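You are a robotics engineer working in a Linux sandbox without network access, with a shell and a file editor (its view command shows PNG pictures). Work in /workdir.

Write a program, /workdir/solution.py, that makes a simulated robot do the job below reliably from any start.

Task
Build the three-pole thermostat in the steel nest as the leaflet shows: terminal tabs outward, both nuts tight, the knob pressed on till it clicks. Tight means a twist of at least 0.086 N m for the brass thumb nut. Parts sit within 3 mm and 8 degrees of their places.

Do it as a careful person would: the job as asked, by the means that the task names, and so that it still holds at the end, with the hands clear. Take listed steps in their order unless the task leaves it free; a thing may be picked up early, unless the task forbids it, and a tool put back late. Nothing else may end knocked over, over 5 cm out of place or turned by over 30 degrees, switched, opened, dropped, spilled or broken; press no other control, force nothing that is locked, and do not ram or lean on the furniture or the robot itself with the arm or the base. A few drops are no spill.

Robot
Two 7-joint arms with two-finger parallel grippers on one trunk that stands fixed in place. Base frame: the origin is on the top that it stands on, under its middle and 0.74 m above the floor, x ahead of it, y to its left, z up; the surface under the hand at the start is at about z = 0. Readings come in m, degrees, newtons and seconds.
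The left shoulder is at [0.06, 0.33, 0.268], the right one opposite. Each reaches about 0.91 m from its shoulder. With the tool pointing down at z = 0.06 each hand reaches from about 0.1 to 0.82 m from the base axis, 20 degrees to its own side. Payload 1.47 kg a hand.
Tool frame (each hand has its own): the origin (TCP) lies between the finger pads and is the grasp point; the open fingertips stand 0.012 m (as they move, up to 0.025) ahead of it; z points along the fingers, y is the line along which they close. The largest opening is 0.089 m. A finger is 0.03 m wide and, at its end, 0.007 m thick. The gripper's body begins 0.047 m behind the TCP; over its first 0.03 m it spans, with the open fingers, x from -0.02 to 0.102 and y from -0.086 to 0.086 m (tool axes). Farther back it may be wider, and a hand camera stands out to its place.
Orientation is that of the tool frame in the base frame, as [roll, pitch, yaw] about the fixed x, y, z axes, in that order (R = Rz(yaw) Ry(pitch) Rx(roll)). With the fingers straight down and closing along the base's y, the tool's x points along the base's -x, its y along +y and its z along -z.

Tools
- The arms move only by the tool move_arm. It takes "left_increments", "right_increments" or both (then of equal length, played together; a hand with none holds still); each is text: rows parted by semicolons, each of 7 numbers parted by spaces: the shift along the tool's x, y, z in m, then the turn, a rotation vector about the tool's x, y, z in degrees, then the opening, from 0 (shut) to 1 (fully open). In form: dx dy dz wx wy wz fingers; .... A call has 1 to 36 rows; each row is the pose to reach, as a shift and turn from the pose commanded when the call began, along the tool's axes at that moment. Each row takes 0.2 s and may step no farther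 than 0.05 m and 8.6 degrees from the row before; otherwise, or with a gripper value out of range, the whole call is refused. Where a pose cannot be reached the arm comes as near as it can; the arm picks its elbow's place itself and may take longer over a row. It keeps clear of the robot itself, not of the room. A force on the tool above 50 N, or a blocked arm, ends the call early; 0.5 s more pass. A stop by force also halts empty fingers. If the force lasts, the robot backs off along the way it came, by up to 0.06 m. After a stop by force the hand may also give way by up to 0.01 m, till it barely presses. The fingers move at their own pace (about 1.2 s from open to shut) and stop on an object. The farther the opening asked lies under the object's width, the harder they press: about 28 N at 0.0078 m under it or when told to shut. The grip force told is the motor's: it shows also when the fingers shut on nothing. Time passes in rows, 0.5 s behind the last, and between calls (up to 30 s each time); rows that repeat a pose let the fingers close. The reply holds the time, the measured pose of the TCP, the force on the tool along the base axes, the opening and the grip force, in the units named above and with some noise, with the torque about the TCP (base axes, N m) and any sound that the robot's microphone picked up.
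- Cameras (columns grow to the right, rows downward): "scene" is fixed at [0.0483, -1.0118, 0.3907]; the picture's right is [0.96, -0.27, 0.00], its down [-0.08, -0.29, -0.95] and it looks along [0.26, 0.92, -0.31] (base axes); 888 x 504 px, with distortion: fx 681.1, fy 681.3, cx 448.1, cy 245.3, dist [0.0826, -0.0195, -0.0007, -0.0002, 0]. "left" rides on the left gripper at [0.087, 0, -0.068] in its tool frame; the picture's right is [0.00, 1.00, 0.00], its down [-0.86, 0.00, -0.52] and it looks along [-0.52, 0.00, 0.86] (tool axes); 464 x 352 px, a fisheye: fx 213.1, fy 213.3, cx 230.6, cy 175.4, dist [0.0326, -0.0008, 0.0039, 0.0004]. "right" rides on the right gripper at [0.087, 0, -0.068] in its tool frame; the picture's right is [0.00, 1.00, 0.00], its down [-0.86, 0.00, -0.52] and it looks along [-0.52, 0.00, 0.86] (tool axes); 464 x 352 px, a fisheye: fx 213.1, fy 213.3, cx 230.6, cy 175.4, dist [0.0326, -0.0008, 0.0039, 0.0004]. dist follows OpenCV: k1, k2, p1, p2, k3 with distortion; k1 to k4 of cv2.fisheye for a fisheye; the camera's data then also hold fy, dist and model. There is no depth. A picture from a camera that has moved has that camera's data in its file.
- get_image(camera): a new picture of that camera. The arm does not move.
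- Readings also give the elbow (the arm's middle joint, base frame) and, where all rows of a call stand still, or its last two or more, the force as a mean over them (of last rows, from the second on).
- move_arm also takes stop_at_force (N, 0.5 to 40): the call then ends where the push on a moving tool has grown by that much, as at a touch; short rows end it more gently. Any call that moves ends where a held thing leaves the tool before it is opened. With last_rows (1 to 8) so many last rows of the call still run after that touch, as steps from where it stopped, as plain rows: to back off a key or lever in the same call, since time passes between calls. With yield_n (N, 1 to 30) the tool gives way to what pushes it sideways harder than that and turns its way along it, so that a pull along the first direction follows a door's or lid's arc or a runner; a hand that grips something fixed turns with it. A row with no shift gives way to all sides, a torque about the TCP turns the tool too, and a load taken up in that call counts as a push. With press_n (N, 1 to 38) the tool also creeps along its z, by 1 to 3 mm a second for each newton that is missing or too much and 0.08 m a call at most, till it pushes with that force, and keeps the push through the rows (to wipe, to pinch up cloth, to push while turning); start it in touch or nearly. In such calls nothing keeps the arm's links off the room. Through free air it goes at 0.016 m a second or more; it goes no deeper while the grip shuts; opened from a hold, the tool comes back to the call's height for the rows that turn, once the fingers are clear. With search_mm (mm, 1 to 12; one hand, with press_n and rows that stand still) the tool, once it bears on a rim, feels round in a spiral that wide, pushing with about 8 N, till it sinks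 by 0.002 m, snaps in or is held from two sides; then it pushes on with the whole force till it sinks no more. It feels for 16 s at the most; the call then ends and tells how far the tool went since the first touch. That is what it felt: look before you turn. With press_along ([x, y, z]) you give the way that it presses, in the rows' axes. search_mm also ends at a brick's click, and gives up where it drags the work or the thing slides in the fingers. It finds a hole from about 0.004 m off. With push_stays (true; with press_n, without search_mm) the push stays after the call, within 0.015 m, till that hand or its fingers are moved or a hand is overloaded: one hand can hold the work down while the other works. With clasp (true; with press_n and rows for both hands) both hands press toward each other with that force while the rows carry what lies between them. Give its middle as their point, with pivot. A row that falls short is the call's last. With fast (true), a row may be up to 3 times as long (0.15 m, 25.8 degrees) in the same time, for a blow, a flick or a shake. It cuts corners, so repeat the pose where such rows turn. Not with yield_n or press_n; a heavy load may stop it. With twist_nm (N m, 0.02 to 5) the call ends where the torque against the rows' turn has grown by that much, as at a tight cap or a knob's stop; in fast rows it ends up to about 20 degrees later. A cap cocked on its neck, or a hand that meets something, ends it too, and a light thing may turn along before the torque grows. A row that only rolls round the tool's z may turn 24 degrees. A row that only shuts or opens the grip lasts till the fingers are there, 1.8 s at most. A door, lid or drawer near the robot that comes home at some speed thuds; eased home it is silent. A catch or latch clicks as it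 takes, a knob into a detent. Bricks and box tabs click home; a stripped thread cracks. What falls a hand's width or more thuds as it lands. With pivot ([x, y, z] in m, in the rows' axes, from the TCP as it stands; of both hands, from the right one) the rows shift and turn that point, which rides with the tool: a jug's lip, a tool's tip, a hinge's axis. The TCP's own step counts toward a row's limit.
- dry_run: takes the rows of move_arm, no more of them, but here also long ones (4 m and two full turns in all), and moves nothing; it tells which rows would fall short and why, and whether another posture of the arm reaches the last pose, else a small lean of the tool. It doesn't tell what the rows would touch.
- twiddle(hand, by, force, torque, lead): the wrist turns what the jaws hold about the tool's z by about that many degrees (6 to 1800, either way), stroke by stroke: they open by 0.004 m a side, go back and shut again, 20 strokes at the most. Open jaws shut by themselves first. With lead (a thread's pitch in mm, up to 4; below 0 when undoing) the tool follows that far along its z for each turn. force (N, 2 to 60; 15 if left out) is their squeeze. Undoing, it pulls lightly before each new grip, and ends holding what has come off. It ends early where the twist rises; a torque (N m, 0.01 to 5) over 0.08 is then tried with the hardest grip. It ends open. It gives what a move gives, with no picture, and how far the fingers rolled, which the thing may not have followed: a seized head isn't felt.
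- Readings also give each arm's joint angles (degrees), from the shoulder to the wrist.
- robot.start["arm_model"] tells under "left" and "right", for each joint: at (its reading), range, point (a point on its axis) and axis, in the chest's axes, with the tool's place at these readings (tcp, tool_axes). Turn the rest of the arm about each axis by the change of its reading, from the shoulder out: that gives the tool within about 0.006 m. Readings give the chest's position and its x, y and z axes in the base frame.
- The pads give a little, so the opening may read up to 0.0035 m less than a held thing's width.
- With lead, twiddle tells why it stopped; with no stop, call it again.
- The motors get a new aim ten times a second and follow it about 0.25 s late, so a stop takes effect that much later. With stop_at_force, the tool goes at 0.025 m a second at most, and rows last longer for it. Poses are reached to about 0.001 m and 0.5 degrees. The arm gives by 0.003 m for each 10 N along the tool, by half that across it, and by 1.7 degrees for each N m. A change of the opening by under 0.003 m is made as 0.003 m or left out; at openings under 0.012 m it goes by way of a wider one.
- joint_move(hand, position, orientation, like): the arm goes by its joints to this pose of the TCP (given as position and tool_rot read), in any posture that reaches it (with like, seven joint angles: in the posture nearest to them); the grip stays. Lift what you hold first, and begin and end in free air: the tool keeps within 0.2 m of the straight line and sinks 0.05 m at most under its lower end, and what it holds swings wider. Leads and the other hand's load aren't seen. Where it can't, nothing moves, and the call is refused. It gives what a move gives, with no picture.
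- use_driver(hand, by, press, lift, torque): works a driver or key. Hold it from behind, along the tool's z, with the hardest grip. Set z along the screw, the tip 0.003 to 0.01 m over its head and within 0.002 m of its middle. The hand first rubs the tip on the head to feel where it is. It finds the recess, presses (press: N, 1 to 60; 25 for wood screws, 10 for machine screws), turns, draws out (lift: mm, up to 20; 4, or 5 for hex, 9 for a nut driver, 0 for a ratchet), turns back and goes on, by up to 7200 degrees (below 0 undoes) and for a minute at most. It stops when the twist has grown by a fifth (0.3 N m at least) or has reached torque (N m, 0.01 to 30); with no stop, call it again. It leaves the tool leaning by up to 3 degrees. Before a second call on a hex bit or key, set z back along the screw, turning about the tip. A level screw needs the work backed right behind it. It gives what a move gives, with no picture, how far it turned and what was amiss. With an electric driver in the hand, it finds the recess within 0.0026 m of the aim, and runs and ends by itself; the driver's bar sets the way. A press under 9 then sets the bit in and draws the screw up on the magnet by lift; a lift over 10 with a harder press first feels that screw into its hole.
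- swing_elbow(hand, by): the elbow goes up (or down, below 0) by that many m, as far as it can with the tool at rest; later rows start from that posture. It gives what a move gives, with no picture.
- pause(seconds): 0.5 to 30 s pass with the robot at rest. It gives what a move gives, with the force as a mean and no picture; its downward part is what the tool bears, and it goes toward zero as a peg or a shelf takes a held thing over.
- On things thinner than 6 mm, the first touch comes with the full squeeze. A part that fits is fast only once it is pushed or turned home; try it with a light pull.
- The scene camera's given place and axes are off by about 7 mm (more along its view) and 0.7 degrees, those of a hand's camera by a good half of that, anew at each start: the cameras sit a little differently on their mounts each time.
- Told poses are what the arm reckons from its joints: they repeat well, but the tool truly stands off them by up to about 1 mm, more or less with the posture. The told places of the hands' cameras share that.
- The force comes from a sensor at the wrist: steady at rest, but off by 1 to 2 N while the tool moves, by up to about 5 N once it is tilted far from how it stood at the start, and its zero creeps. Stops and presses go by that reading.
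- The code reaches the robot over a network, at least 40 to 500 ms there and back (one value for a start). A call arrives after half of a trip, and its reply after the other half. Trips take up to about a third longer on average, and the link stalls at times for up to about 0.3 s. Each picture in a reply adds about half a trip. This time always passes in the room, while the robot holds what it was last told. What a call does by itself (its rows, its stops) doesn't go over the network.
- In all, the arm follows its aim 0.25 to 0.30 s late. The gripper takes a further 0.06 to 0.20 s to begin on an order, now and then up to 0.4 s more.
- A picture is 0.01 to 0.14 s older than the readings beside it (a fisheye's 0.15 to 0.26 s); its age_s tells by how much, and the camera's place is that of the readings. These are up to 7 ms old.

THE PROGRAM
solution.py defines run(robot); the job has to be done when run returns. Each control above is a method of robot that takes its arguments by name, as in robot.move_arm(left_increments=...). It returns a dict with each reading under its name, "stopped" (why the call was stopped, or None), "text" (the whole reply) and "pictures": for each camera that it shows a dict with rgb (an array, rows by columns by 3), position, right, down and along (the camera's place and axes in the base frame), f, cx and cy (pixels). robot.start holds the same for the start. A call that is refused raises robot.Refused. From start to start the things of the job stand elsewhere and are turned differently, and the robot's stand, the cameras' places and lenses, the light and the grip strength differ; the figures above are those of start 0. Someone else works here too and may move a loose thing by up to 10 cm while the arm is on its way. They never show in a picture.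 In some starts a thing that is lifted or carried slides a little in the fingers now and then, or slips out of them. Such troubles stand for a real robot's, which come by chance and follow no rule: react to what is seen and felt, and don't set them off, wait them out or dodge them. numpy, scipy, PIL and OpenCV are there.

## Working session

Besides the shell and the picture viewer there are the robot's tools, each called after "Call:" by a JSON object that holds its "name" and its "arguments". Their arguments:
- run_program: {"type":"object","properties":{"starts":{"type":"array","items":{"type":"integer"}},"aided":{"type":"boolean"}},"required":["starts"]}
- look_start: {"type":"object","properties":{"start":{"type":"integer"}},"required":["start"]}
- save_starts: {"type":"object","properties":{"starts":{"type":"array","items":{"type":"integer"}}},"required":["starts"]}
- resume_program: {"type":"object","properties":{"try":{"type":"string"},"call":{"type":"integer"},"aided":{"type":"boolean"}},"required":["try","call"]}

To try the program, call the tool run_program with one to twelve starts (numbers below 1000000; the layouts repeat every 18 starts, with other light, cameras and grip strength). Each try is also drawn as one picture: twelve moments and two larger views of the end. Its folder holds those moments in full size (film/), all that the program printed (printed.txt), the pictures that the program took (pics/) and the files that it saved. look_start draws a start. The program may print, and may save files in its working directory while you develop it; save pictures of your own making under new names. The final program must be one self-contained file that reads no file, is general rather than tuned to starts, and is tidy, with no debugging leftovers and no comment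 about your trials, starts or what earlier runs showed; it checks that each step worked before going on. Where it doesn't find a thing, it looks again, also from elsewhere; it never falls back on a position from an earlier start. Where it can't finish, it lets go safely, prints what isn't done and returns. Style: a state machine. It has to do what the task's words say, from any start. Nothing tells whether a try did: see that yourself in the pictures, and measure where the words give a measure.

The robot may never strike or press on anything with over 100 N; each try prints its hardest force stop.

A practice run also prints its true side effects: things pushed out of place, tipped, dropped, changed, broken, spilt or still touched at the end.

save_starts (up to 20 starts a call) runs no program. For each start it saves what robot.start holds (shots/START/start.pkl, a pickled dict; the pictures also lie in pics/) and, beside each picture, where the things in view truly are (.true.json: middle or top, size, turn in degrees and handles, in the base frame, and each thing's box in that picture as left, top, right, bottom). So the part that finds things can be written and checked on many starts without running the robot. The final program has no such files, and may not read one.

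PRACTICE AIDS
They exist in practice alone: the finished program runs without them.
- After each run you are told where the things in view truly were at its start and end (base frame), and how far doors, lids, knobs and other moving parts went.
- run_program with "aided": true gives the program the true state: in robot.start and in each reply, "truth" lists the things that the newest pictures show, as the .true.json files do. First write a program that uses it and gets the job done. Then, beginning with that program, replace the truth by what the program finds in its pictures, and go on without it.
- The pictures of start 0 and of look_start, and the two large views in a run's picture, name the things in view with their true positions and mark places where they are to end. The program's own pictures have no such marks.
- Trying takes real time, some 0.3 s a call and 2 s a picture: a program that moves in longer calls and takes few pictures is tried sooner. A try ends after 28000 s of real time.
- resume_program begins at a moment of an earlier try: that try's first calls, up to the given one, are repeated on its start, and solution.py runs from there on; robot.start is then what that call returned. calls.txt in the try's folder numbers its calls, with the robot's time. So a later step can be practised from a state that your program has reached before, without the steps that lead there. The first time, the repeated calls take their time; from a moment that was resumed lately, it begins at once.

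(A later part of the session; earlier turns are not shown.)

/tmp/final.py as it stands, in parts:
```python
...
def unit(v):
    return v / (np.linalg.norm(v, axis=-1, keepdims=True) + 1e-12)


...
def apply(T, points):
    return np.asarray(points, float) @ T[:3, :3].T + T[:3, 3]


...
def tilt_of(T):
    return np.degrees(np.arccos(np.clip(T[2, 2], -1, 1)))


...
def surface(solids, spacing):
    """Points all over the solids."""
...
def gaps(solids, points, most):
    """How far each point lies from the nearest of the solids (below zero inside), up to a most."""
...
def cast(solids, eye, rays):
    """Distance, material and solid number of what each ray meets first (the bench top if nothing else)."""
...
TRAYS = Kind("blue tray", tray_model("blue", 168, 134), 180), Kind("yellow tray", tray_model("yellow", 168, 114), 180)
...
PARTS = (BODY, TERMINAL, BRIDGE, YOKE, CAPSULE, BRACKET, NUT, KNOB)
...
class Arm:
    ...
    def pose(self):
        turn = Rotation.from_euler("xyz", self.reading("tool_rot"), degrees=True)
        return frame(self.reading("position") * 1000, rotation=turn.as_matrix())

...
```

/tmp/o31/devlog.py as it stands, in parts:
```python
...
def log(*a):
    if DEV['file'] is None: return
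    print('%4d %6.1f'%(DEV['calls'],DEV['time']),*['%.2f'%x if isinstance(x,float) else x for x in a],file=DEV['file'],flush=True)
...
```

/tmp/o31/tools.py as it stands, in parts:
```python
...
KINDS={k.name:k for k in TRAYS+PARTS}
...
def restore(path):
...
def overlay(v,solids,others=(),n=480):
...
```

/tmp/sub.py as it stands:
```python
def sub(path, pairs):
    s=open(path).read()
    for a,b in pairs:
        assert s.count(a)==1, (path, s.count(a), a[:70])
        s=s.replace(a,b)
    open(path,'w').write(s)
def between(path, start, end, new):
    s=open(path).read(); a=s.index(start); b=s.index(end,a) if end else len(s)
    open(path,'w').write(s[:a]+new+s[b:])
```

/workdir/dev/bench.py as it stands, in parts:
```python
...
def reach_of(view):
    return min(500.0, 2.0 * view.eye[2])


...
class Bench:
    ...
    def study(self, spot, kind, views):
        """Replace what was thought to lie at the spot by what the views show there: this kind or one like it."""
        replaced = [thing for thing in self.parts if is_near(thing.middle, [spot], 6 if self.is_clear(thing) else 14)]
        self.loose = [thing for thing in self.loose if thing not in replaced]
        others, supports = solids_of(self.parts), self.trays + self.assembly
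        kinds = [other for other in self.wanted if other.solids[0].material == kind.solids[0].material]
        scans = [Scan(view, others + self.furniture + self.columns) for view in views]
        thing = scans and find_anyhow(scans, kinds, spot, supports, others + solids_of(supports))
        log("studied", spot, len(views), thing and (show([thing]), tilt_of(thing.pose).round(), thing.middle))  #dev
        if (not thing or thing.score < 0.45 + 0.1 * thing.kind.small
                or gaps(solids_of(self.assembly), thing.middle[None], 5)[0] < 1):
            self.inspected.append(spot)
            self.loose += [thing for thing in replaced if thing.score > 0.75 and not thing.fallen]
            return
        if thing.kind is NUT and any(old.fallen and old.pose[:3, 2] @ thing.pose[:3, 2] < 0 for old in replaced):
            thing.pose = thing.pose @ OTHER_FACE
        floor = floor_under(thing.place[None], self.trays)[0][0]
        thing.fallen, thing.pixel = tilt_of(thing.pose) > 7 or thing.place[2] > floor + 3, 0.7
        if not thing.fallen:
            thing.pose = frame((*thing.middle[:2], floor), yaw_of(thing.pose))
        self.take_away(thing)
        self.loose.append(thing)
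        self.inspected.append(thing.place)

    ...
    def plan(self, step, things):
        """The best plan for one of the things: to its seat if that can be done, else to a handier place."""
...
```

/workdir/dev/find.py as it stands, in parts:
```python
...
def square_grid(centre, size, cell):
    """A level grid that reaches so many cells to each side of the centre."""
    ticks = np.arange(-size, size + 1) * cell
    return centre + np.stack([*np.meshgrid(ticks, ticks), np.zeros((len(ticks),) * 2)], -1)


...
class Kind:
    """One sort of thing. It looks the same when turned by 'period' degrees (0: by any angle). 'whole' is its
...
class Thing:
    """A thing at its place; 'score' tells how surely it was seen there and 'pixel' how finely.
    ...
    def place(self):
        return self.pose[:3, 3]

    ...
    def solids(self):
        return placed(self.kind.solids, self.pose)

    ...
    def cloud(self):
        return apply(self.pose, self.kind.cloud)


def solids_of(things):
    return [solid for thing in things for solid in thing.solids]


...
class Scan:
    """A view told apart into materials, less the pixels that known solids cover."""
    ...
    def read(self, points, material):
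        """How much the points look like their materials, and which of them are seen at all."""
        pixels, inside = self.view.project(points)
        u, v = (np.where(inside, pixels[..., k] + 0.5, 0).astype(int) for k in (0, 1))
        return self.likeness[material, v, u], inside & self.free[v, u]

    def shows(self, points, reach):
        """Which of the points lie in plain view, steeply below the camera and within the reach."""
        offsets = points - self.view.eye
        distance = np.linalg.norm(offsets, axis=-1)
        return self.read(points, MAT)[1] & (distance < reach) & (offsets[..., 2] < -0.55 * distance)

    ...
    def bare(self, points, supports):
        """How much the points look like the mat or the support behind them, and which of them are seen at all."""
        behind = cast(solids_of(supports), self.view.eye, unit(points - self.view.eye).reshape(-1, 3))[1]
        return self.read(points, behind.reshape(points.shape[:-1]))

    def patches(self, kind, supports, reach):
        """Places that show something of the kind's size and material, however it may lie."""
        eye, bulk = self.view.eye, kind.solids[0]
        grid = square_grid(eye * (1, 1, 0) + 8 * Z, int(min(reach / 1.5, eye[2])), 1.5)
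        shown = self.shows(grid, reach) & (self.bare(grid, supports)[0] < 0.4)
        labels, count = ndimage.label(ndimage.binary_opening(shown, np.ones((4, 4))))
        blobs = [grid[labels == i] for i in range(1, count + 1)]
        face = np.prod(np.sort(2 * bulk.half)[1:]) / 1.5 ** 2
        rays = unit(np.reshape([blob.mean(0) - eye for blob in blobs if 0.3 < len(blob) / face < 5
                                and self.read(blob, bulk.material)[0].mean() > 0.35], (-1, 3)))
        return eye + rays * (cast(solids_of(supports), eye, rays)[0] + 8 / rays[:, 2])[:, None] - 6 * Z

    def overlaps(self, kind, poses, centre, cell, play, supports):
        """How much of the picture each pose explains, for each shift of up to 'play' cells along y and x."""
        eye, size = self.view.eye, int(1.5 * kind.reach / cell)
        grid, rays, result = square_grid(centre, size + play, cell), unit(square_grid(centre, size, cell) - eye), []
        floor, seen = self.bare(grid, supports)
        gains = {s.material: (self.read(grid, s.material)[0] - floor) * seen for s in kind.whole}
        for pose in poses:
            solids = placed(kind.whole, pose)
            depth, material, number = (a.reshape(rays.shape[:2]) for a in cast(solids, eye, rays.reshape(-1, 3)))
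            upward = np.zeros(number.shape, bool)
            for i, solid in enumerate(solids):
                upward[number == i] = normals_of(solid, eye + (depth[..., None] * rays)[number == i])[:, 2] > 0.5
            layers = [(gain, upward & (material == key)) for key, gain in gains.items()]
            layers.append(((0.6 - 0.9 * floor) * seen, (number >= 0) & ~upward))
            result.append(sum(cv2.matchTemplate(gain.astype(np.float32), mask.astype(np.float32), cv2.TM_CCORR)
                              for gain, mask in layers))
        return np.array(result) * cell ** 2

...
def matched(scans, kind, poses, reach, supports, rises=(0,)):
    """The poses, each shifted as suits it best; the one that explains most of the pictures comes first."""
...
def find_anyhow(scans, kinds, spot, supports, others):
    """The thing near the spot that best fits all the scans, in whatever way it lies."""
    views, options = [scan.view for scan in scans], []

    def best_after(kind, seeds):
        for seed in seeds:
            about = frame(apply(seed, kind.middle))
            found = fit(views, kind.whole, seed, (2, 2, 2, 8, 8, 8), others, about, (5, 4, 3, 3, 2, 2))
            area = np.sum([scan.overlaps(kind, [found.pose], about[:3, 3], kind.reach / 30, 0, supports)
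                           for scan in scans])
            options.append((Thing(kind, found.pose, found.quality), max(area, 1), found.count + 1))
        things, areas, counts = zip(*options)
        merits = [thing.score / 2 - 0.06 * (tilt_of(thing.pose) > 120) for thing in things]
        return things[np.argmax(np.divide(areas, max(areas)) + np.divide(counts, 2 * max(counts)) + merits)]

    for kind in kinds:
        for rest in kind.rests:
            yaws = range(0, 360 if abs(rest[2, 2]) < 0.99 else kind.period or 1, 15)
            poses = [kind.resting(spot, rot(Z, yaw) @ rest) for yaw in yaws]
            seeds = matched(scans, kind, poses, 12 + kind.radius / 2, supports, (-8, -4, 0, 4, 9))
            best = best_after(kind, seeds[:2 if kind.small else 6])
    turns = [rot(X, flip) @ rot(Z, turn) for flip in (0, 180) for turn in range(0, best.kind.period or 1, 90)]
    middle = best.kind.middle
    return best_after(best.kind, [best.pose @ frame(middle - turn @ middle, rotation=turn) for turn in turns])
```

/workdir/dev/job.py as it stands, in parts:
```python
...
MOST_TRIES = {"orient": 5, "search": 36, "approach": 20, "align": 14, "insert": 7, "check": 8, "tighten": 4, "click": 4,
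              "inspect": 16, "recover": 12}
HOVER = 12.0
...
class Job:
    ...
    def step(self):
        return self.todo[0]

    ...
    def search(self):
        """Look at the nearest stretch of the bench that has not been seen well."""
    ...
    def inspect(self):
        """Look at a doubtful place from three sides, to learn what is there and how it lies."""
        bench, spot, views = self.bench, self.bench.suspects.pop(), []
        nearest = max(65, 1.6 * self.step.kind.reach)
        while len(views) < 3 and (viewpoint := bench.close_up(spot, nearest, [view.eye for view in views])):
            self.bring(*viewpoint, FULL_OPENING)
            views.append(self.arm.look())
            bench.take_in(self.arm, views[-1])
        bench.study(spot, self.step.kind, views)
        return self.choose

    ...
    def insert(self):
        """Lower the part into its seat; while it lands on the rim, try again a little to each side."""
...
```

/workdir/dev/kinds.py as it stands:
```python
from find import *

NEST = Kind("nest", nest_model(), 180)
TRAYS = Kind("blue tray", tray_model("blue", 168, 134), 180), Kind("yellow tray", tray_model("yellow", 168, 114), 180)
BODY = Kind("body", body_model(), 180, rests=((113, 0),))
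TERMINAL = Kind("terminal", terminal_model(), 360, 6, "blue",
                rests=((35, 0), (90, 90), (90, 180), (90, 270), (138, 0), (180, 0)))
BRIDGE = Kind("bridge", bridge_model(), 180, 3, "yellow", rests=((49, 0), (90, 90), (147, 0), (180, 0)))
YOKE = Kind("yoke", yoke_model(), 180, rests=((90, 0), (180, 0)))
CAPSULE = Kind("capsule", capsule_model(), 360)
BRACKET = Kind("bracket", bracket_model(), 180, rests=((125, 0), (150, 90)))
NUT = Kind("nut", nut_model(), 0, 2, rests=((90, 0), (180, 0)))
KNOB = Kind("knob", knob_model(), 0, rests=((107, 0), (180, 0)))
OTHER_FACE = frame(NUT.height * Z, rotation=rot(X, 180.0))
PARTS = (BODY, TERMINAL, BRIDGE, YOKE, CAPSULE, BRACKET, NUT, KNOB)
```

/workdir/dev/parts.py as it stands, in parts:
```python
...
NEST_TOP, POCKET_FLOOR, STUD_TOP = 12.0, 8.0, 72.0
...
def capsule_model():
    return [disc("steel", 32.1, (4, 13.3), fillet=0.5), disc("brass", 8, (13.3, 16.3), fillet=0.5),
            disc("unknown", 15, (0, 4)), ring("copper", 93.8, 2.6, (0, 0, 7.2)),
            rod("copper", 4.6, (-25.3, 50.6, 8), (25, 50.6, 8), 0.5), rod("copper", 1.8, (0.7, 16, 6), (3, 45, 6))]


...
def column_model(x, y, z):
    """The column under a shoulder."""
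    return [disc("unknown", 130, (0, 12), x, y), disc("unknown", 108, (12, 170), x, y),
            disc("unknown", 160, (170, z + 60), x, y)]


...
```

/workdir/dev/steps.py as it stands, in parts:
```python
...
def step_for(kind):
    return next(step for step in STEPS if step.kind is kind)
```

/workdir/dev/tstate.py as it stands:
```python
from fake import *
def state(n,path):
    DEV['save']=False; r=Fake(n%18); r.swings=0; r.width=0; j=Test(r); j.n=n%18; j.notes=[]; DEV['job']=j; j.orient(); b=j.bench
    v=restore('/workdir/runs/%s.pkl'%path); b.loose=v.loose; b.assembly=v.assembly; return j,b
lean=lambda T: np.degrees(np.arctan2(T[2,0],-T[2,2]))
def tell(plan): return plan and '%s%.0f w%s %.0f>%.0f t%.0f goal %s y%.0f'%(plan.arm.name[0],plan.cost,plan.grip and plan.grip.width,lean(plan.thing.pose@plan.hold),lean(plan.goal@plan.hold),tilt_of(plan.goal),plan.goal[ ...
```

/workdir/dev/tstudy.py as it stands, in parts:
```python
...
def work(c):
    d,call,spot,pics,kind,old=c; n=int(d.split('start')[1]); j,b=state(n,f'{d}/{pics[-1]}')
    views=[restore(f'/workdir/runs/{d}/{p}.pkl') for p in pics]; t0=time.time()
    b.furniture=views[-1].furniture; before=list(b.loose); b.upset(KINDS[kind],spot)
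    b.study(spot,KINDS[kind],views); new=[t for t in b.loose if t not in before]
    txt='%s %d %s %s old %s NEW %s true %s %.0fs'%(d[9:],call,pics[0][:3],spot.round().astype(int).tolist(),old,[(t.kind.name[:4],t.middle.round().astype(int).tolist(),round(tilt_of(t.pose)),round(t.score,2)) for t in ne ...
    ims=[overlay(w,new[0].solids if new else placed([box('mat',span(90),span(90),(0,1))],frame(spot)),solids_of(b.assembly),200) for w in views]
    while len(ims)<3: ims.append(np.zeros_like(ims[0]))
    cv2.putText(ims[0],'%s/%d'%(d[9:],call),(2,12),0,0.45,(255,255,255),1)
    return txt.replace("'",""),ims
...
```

```bash
cd /workdir/dev; export OMP_NUM_THREADS=1; PYTHONPATH=/tmp python - <<'E'
from sub import *
sub('kinds.py',[("rests=((113, 0),))","rests=((113, 0), (90, 90)))"),
('''CAPSULE = Kind("capsule", capsule_model(), 360)''','''CAPSULE = Kind("capsule", capsule_model(), 360, rests=((180, 0), *((40, turn) for turn in range(0, 360, 45))))''')])
sub('find.py',[("""    views, options = [scan.view for scan in scans], []
""","""    views, options = [scan.view for scan in scans], []
    floors = [solid for solid in solids_of(supports) if solid.pose[2, 3] < NEST_TOP]
"""),
("""            options.append((Thing(kind, found.pose, found.quality), max(area, 1), found.count + 1))
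""","""            cloud = apply(found.pose, kind.cloud)
            afloat = max(0, 1 - 15 * np.mean(np.minimum(gaps(floors, cloud, 0), cloud[:, 2]) < -2.5))
            options.append((Thing(kind, found.pose, afloat * found.quality), max(afloat * area, 1),
                            afloat * found.count + 1))
"""),
("""            seeds = matched(scans, kind, poses, 12 + kind.radius / 2, supports, (-8, -4, 0, 4, 9))
""","""            rises = (-8, -4, 0, 4, 9) if kind.small else range(-28, 29, 4)
            seeds = matched(scans, kind, poses, 12 + kind.radius / 2, supports, rises)
""")])
sub('bench.py',[("thing.fallen, thing.pixel = tilt_of(thing.pose) > 7 or thing.place[2] > floor + 3, 0.7",
"thing.fallen = tilt_of(thing.pose) > (7 if thing.kind.small else 4) or thing.place[2] > floor + 3\n        thing.pixel = 0.7")])
E
time python tstudy.py 046 5/149 5/182 0/686 0/701 1/867 10/873 11/667 11/702 13/748 4/566 4/632 7/668 | cut -c1-260
```

```text
0 686 104 [306, -161, 29] old (brac(298,-197,131|0.33), 7.0, arr NEW [(caps, [300, -165, 47], 48, 0.61)] true [(body, [330, -150, 48], 0), (yoke, [330, -149, 56], 180), (caps, [302, -166, 49], 49), (brac, [288, -207, 37], 56)] 32s
0 701 107 [276, -138, -1] old (brac(304,-129,90|0.70), 0.0, arra NEW [] true [(body, [330, -150, 48], 0), (yoke, [330, -150, 55], 180), (caps, [299, -173, 50], 38), (brac, [288, -207, 37], 56), (caps, [300, -180, 47], 38)] 29s
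1 867 123 [351, -42, 37] old (caps(335,-66,-8|0.27), 176.0, arr NEW [(caps, [348, -48, 64], 46, 0.82)] true [(body, [330, -50, 48], 0), (yoke, [329, -49, 55], 180), (caps, [349, -49, 63], 47)] 30s
10 873 125 [396, -55, -1] old (brac(370,-23,-51|0.32), 115.0, ar NEW [(brac, [405, -62, 15], 11, 0.96)] true [(caps, [355, -8, 52], 54), (brac, [406, -64, 23], 10)] 24s
11 667 092 [395, -23, -1] old (caps(358,-37,-89|0.36), 14.0, arr NEW [(caps, [371, -32, 35], 43, 0.78)] true [(caps, [372, -32, 35], 42)] 28s
11 702 102 [357, -33, 30] old (caps(365,-32,-4|0.48), 38.0, arra NEW [(caps, [371, -32, 35], 42, 0.74)] true [(body, [330, -50, 48], 0), (yoke, [329, -50, 56], 180), (caps, [372, -32, 35], 42)] 29s
13 748 128 [404, 41, 40] old (caps(382,42,161|0.32), 175.0, arr NEW [(caps, [399, 50, 64], 42, 0.79)] true [(body, [380, 50, 48], 0), (yoke, [380, 50, 55], 0), (caps, [400, 50, 64], 41)] 30s
4 566 088 [372, -283, -1] old (caps(375,-240,-165|0.25), 13.0, a NEW [(caps, [384, -253, 33], 40, 0.71)] true [(caps, [384, -255, 33], 39)] 28s
4 632 100 [371, -242, 29] old (caps(388,-240,-97|0.19), 2.0, arr NEW [(caps, [384, -253, 33], 39, 0.83)] true [(body, [380, -200, 48], 0), (yoke, [380, -199, 56], 0), (caps, [384, -255, 33], 39)] 29s
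5 149 026 [429, -47, -1] old (body(419,-47,18|0.30), 77.0, arra NEW [(body, [434, -43, 41], 90, 0.86)] true [(body, [458, -36, 41], 90)] 9s
5 182 036 [477, -48, -1] old (body(444,-43,163|0.14), 1.0, arra NEW [(body, [434, -43, 41], 90, 0.84)] true [(body, [458, -36, 41], 90)] 10s
7 668 095 [350, -143, 23] old (brac(324,-138,136|0.44), 119.0, a NEW [(caps, [354, -150, 34], 41, 0.85)] true [(body, [330, -100, 48], 0), (yoke, [330, -101, 56], 0), (caps, [355, -151, 34], 40)] 27s
real	2m48.442s
user	4m43.752s
sys	0m0.314s
```

View /tmp/o.png

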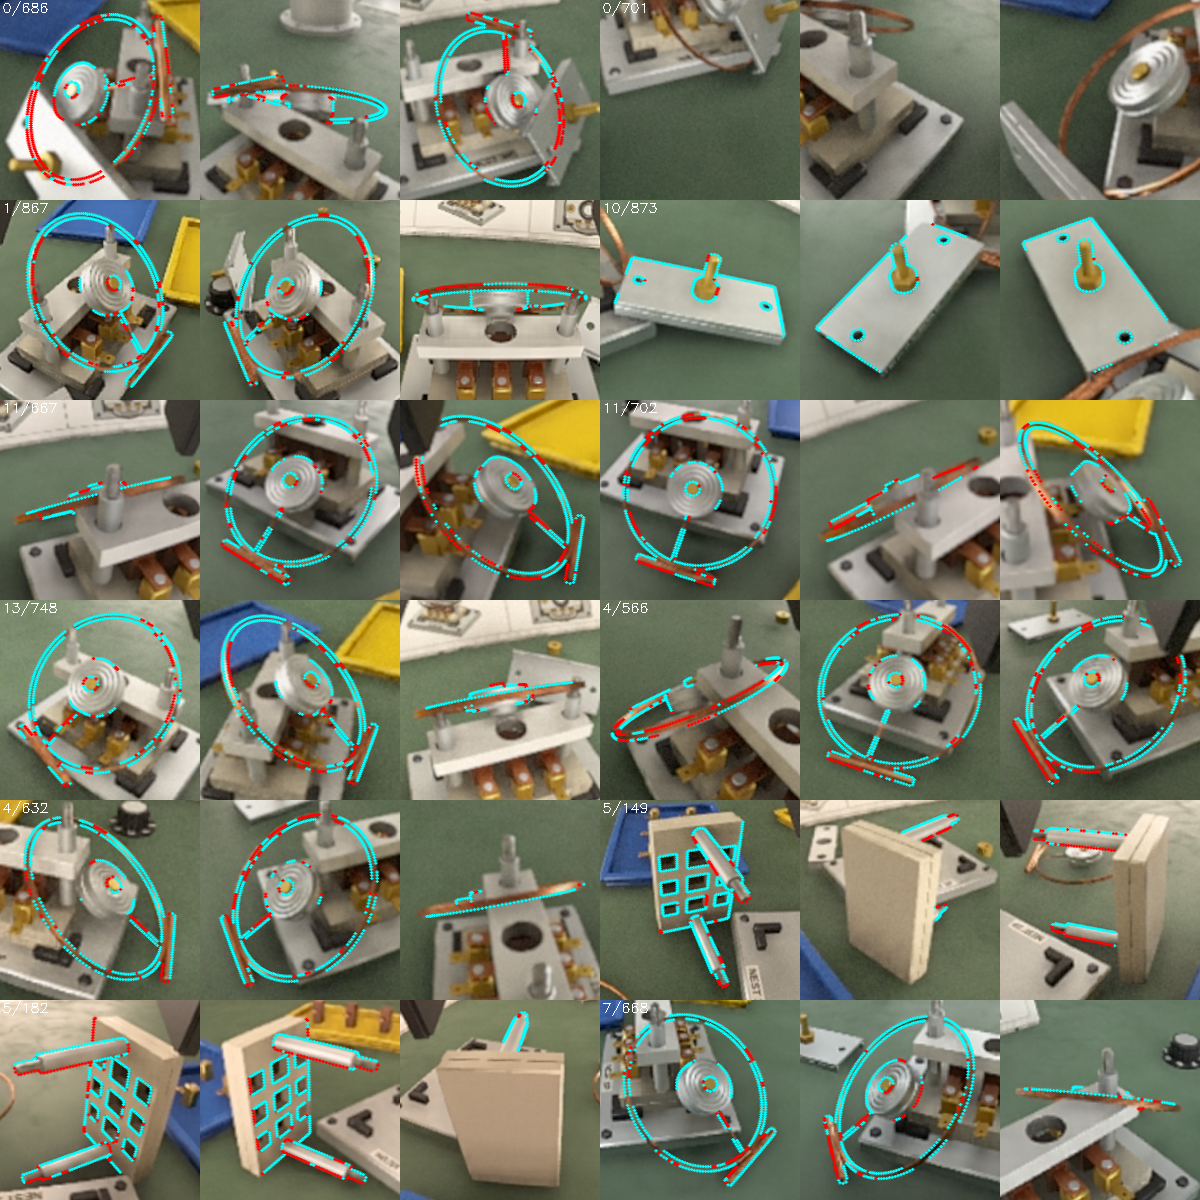

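```bash
cd /workdir/dev; export OMP_NUM_THREADS=1; cat > /tmp/t2.py <<'E'
import sys; sys.path.insert(0,'/workdir/dev')
from tools import *
from multiprocessing import Pool
import re
def blobs(scan, kind, supports, reach):
    self=scan
    eye, bulk = self.view.eye, kind.solids[0]
    grid = square_grid(eye * (1, 1, 0) + 8 * Z, int(min(reach / 1.5, eye[2])), 1.5)
    vis=self.shows(grid, reach); shown = vis & (self.bare(grid, supports)[0] < 0.4)
    labels, count = ndimage.label(ndimage.binary_opening(shown, np.ones((4, 4))))
    face = np.prod(np.sort(2 * bulk.half)[1:]) / 1.5 ** 2; out=[]
    for i in range(1,count+1):
        m=labels==i; blob=grid[m]
        if 0.3 < len(blob) / face < 5 and self.read(blob, bulk.material)[0].mean() > 0.35:
            rim=ndimage.binary_dilation(m,iterations=3)&~m
            r=unit(blob.mean(0)-eye)[None]; p=(eye+r*(cast(solids_of(supports),eye,r)[0]+8/r[:,2])[:,None]-6*Z)[0]
            out.append((p,vis[rim].mean(),len(blob)/face))
    return out
def work(a):
    f,kind=a; v=restore(f); kind=KINDS[kind]; from bench import reach_of
    cols=[s for y in (330,-330) for s in column_model(60,y,268)]
    known=[t for t in v.loose if t.kind in PARTS and t.score>0.85]
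    scan=Scan(v,v.furniture+cols+v.other+solids_of(known)); sup=[t for t in v.loose if t.kind in TRAYS]+v.assembly
    T=[np.array(t['centre'])*1000 for t in v.truth or [] if t['name'].split()[-1] in('body','yoke','capsule','bracket')]
    T=[t for t in T if np.linalg.norm((t-v.assembly[0].place)[:2])>8]
    return [(f[14:-4],kind.name[:4],p.round().astype(int).tolist(),round(s,2),round(a,1),round(min([999]+[np.linalg.norm((t-p)[:2]) for t in T]))) for p,s,a in blobs(scan,kind,sup,reach_of(v))]
jobs=[]
for f in sorted(glob.glob('/workdir/runs/046_start*/log.txt')):
    for l in open(f):
        m=re.search(r'== (\w+) (.*)',l)
        if m: name=m.group(2).strip().split()[-1] if m.group(2).strip() else ''
        m=re.search(r'picture (\S+_(search|survey))',l)
        if m and name in('body','yoke','capsule','bracket'): jobs.append((f[:-7]+m.group(1)+'.pkl',name))
with Pool(2) as p: R=[r for o in p.map(work,jobs) for r in o]
pickle.dump(R,open('/tmp/blobs.pkl','wb'))
true=[r for r in R if r[5]<40]; false=[r for r in R if r[5]>=40]
bins=[0,.4,.5,.55,.6,.65,.7,.8,.9,1.01]
print(bins); print('true ',np.histogram([r[3] for r in true],bins)[0]); print('false',np.histogram([r[3] for r in false],bins)[0])
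print([r[:4] for r in false if r[3]>0.7][:40])
E
python /tmp/t2.py | sed "s/046_start//g; s/'//g; s/_search//g; s/_survey/v/g" | cut -c1-2500
```

```text
[0, 0.4, 0.5, 0.55, 0.6, 0.65, 0.7, 0.8, 0.9, 1.01]
true  [ 0  0  1  1  2  1  6  6 86]
false [ 0 19  8 20 14 15 13  5 74]
[(0/091v, caps, [412, -231, -1], np.float64(1.0)), (0/091v, caps, [334, -220, 8], np.float64(1.0)), (0/113, caps, [413, -231, -1], np.float64(1.0)), (0/113, caps, [260, -177, -1], np.float64(0.98)), (0/120, caps, [413, -229, -1], np.float64(1.0)), (0/131, caps, [265, -84, -1], np.float64(0.84)), (0/139, caps, [228, -789, -1], np.float64(0.96)), (1/065v, yoke, [353, -132, -1], np.float64(1.0)), (1/080v, caps, [352, -134, -1], np.float64(1.0)), (1/085v, caps, [352, -134, -1], np.float64(1.0)), (1/100v, caps, [352, -143, -1], np.float64(1.0)), (1/117v, caps, [157, -696, -1], np.float64(0.96)), (1/128, caps, [280, -43, 7], np.float64(1.0)), (1/132, caps, [-86, -176, -1], np.float64(0.96)), (1/133v, caps, [-86, -173, -1], np.float64(0.96)), (1/134v, caps, [-87, -171, -1], np.float64(0.96)), (1/135v, caps, [-87, -172, -1], np.float64(0.95)), (1/136v, caps, [-86, -173, -1], np.float64(0.95)), (1/137v, caps, [-87, -171, -1], np.float64(0.95)), (1/138v, caps, [-87, -176, -1], np.float64(0.95)), (1/143, caps, [-84, -145, -1], np.float64(0.77)), (1/143, caps, [-85, 189, -1], np.float64(0.97)), (1/145, caps, [-87, -178, -1], np.float64(0.96)), (1/146v, caps, [-87, -177, -1], np.float64(0.96)), (1/147v, caps, [-88, -179, -1], np.float64(0.95)), (1/148v, caps, [-87, -175, -1], np.float64(0.96)), (1/149v, caps, [-87, -179, -1], np.float64(0.96)), (10/099v, caps, [335, -68, 7], np.float64(1.0)), (10/107, brac, [22, -117, -1], np.float64(0.72)), (10/109v, brac, [171, -644, -1], np.float64(0.97)), (10/112v, brac, [113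, -114, -1], np.float64(0.72)), (10/133, caps, [-87, -173, -1], np.float64(0.97)), (10/133, caps, [280, 17, 6], np.float64(0.95)), (10/140, caps, [280, -10, 7], np.float64(0.94)), (10/140, caps, [-88, 173, -1], np.float64(0.98)), (10/144, caps, [412, -641, -1], np.float64(0.93)), (10/148, caps, [-95, -361, -1], np.float64(0.97)), (11/061v, yoke, [236, -155, -1], np.float64(1.0)), (11/061v, yoke, [254, -41, -1], np.float64(1.0)), (11/072v, caps, [235, -152, -1], np.float64(0.89))]
```

```bash
cd /workdir/dev; export OMP_NUM_THREADS=1; PYTHONPATH=/tmp python - <<'E'
from sub import *
between('find.py','    def patches(self, kind, supports, reach):','    def overlaps(','''    def patches(self, kind, supports, reach):
        """Places that show something of the kind's size and material, however it may lie, and most of its outline."""
        eye, bulk = self.view.eye, kind.solids[0]
        grid = square_grid(eye * (1, 1, 0) + 8 * Z, int(min(reach / 1.5, eye[2])), 1.5)
        shown, face = self.shows(grid, reach), np.prod(np.sort(2 * bulk.half)[1:]) / 1.5 ** 2
        taken = ndimage.binary_opening(shown & (self.bare(grid, supports)[0] < 0.4), np.ones((4, 4)))
        labels, count = ndimage.label(taken)
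        blobs = [grid[mask] for mask in (labels == i for i in range(1, count + 1)) if 0.3 < mask.sum() / face < 5
                 and shown[ndimage.binary_dilation(mask, iterations=3) & ~mask].mean() > 0.62]
        middles = [blob.mean(0) for blob in blobs if self.read(blob, bulk.material)[0].mean() > 0.35]
        rays = unit(np.reshape(middles, (-1, 3)) - eye)
        return eye + rays * (cast(solids_of(supports), eye, rays)[0] + 8 / rays[:, 2])[:, None] - 6 * Z

''')
sub('job.py',[('''        nearest = max(65, 1.6 * self.step.kind.reach)
''','''        nearest = max(65, 1.6 * self.step.kind.reach)
        bench.inspected.append(spot)
'''),('"inspect": 16','"inspect": 22')])
sub('bench.py',[('''            self.inspected.append(spot)
            self.loose += [thing for thing in replaced''','''            self.loose += [thing for thing in replaced''')])
E
grep -n "inspected" bench.py job.py
```

```text
bench.py:76:        self.shunned, self.upsets, self.suspects, self.inspected = [], [], [], []
bench.py:169:        self.inspected = [other for other in self.inspected if not is_near(other, [place], UPSET_RADIUS)]
bench.py:177:                or is_near(thing.place, self.inspected, 6))
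bench.py:220:            listed = self.inspected + self.suspects + [thing.middle for thing in known]
bench.py:247:        self.inspected.append(thing.place)
job.py:134:        bench.inspected.append(spot)
job.py:143:        """Have the place of a thing inspected next."""
```

```bash
cd /workdir/dev; export OMP_NUM_THREADS=1; PYTHONPATH=/tmp python - <<'E'
from sub import *
sub('tstudy.py',[("    ims=[overlay(w,new[0]","    if new: t0=time.time(); b.furniture_cloud=surface(b.furniture,18.0); txt=txt.split(' old ')[0]+' NEW'+txt.split(' NEW')[1].split(' true')[0]+' PLAN %s %.0fs'%(tell(b.plan(step_for(new[0].kind),new)),time.time()-t0)\n    ims=[overlay(w,new[0]")])
E
time python tstudy.py 046 5/149 0/686 1/867 11/667 13/748 4/632 7/668 1/586 1/726 13/619 13/737 4/644 | cut -c1-200
```

```text
0 686 104 [306, -161, 29] NEW [(caps, [300, -165, 47], 48, 0.61)] PLAN l91 w32.1 -0>50 t2 goal [  90. -150.] y-92 21s
1 586 081 [262, -43, -1] NEW [(caps, [241, -50, 8], 7, 0.79)] PLAN r36 w32.1 -0>5 t2 goal [ 493. -404.] y-50 21s
1 726 102 [235, -50, 0] NEW [(caps, [234, -50, 8], 7, 0.84)] PLAN r36 w32.1 -0>5 t2 goal [ 492. -404.] y-49 22s
1 867 123 [351, -42, 37] NEW [(caps, [348, -48, 64], 46, 0.82)] PLAN r56 w32.1 10>-35 t1 goal [ 412. -285.] y128 27s
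11 667 092 [395, -23, -1] NEW [(caps, [371, -32, 35], 43, 0.78)] PLAN r54 w32.1 10>-35 t2 goal [ 490. -458.] y46 31s
13 619 104 [374, -21, 7] old (brac(377,7,86|0.91), 176.0, array NEW [] true [] 26s
13 737 124 [332, 45, 7] old (brac(354,27,90|0.88), 2.0, array( NEW [] true [(body, [380, 50, 48], 0), (yoke, [380, 50, 55], 0), (caps, [400, 50, 64], 41)] 26s
13 748 128 [404, 41, 40] NEW [(caps, [399, 50, 64], 42, 0.79)] PLAN r57 w32.1 10>-30 t2 goal [181.   8.] y167 26s
4 632 100 [371, -242, 29] NEW [(caps, [384, -253, 33], 39, 0.83)] PLAN r56 w32.1 10>-30 t1 goal [ 461. -398.] y96 22s
4 644 103 [334, -219, -1] NEW [(caps, [383, -254, 34], 39, 0.5)] PLAN r55 w32.1 -0>-35 t4 goal [ 462. -398.] y142 23s
5 149 026 [429, -47, -1] NEW [(body, [434, -43, 41], 90, 0.86)] PLAN r54 w53.9 -30>60 t0 goal [ 493. -259.] y61 16s
7 668 095 [350, -143, 23] NEW [(caps, [354, -150, 34], 41, 0.85)] PLAN r50 w32.1 10>-30 t1 goal [ 531. -335.] y85 24s
real	4m46.800s
user	8m27.974s
sys	0m1.511s
```

```bash
cd /workdir/dev; export OMP_NUM_THREADS=1; mkdir -p ../old/v047 && cp kin.py devlog.py vis.py parts.py find.py kinds.py arm.py space.py steps.py bench.py job.py ../old/v047/; python build.py final /tmp/final.py && python /tmp/lint.py /tmp/final.py; python build.py exp xbig; wc -l ../solution.py
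```

```text
unused top []
unused methods []
unused attrs {'__doc__'}
undefined top side
long [] lines 2340
['# Each material against the bench mat: log lightness, log red/green, log blue/green, then the spread of each.']
2467 ../solution.py
```

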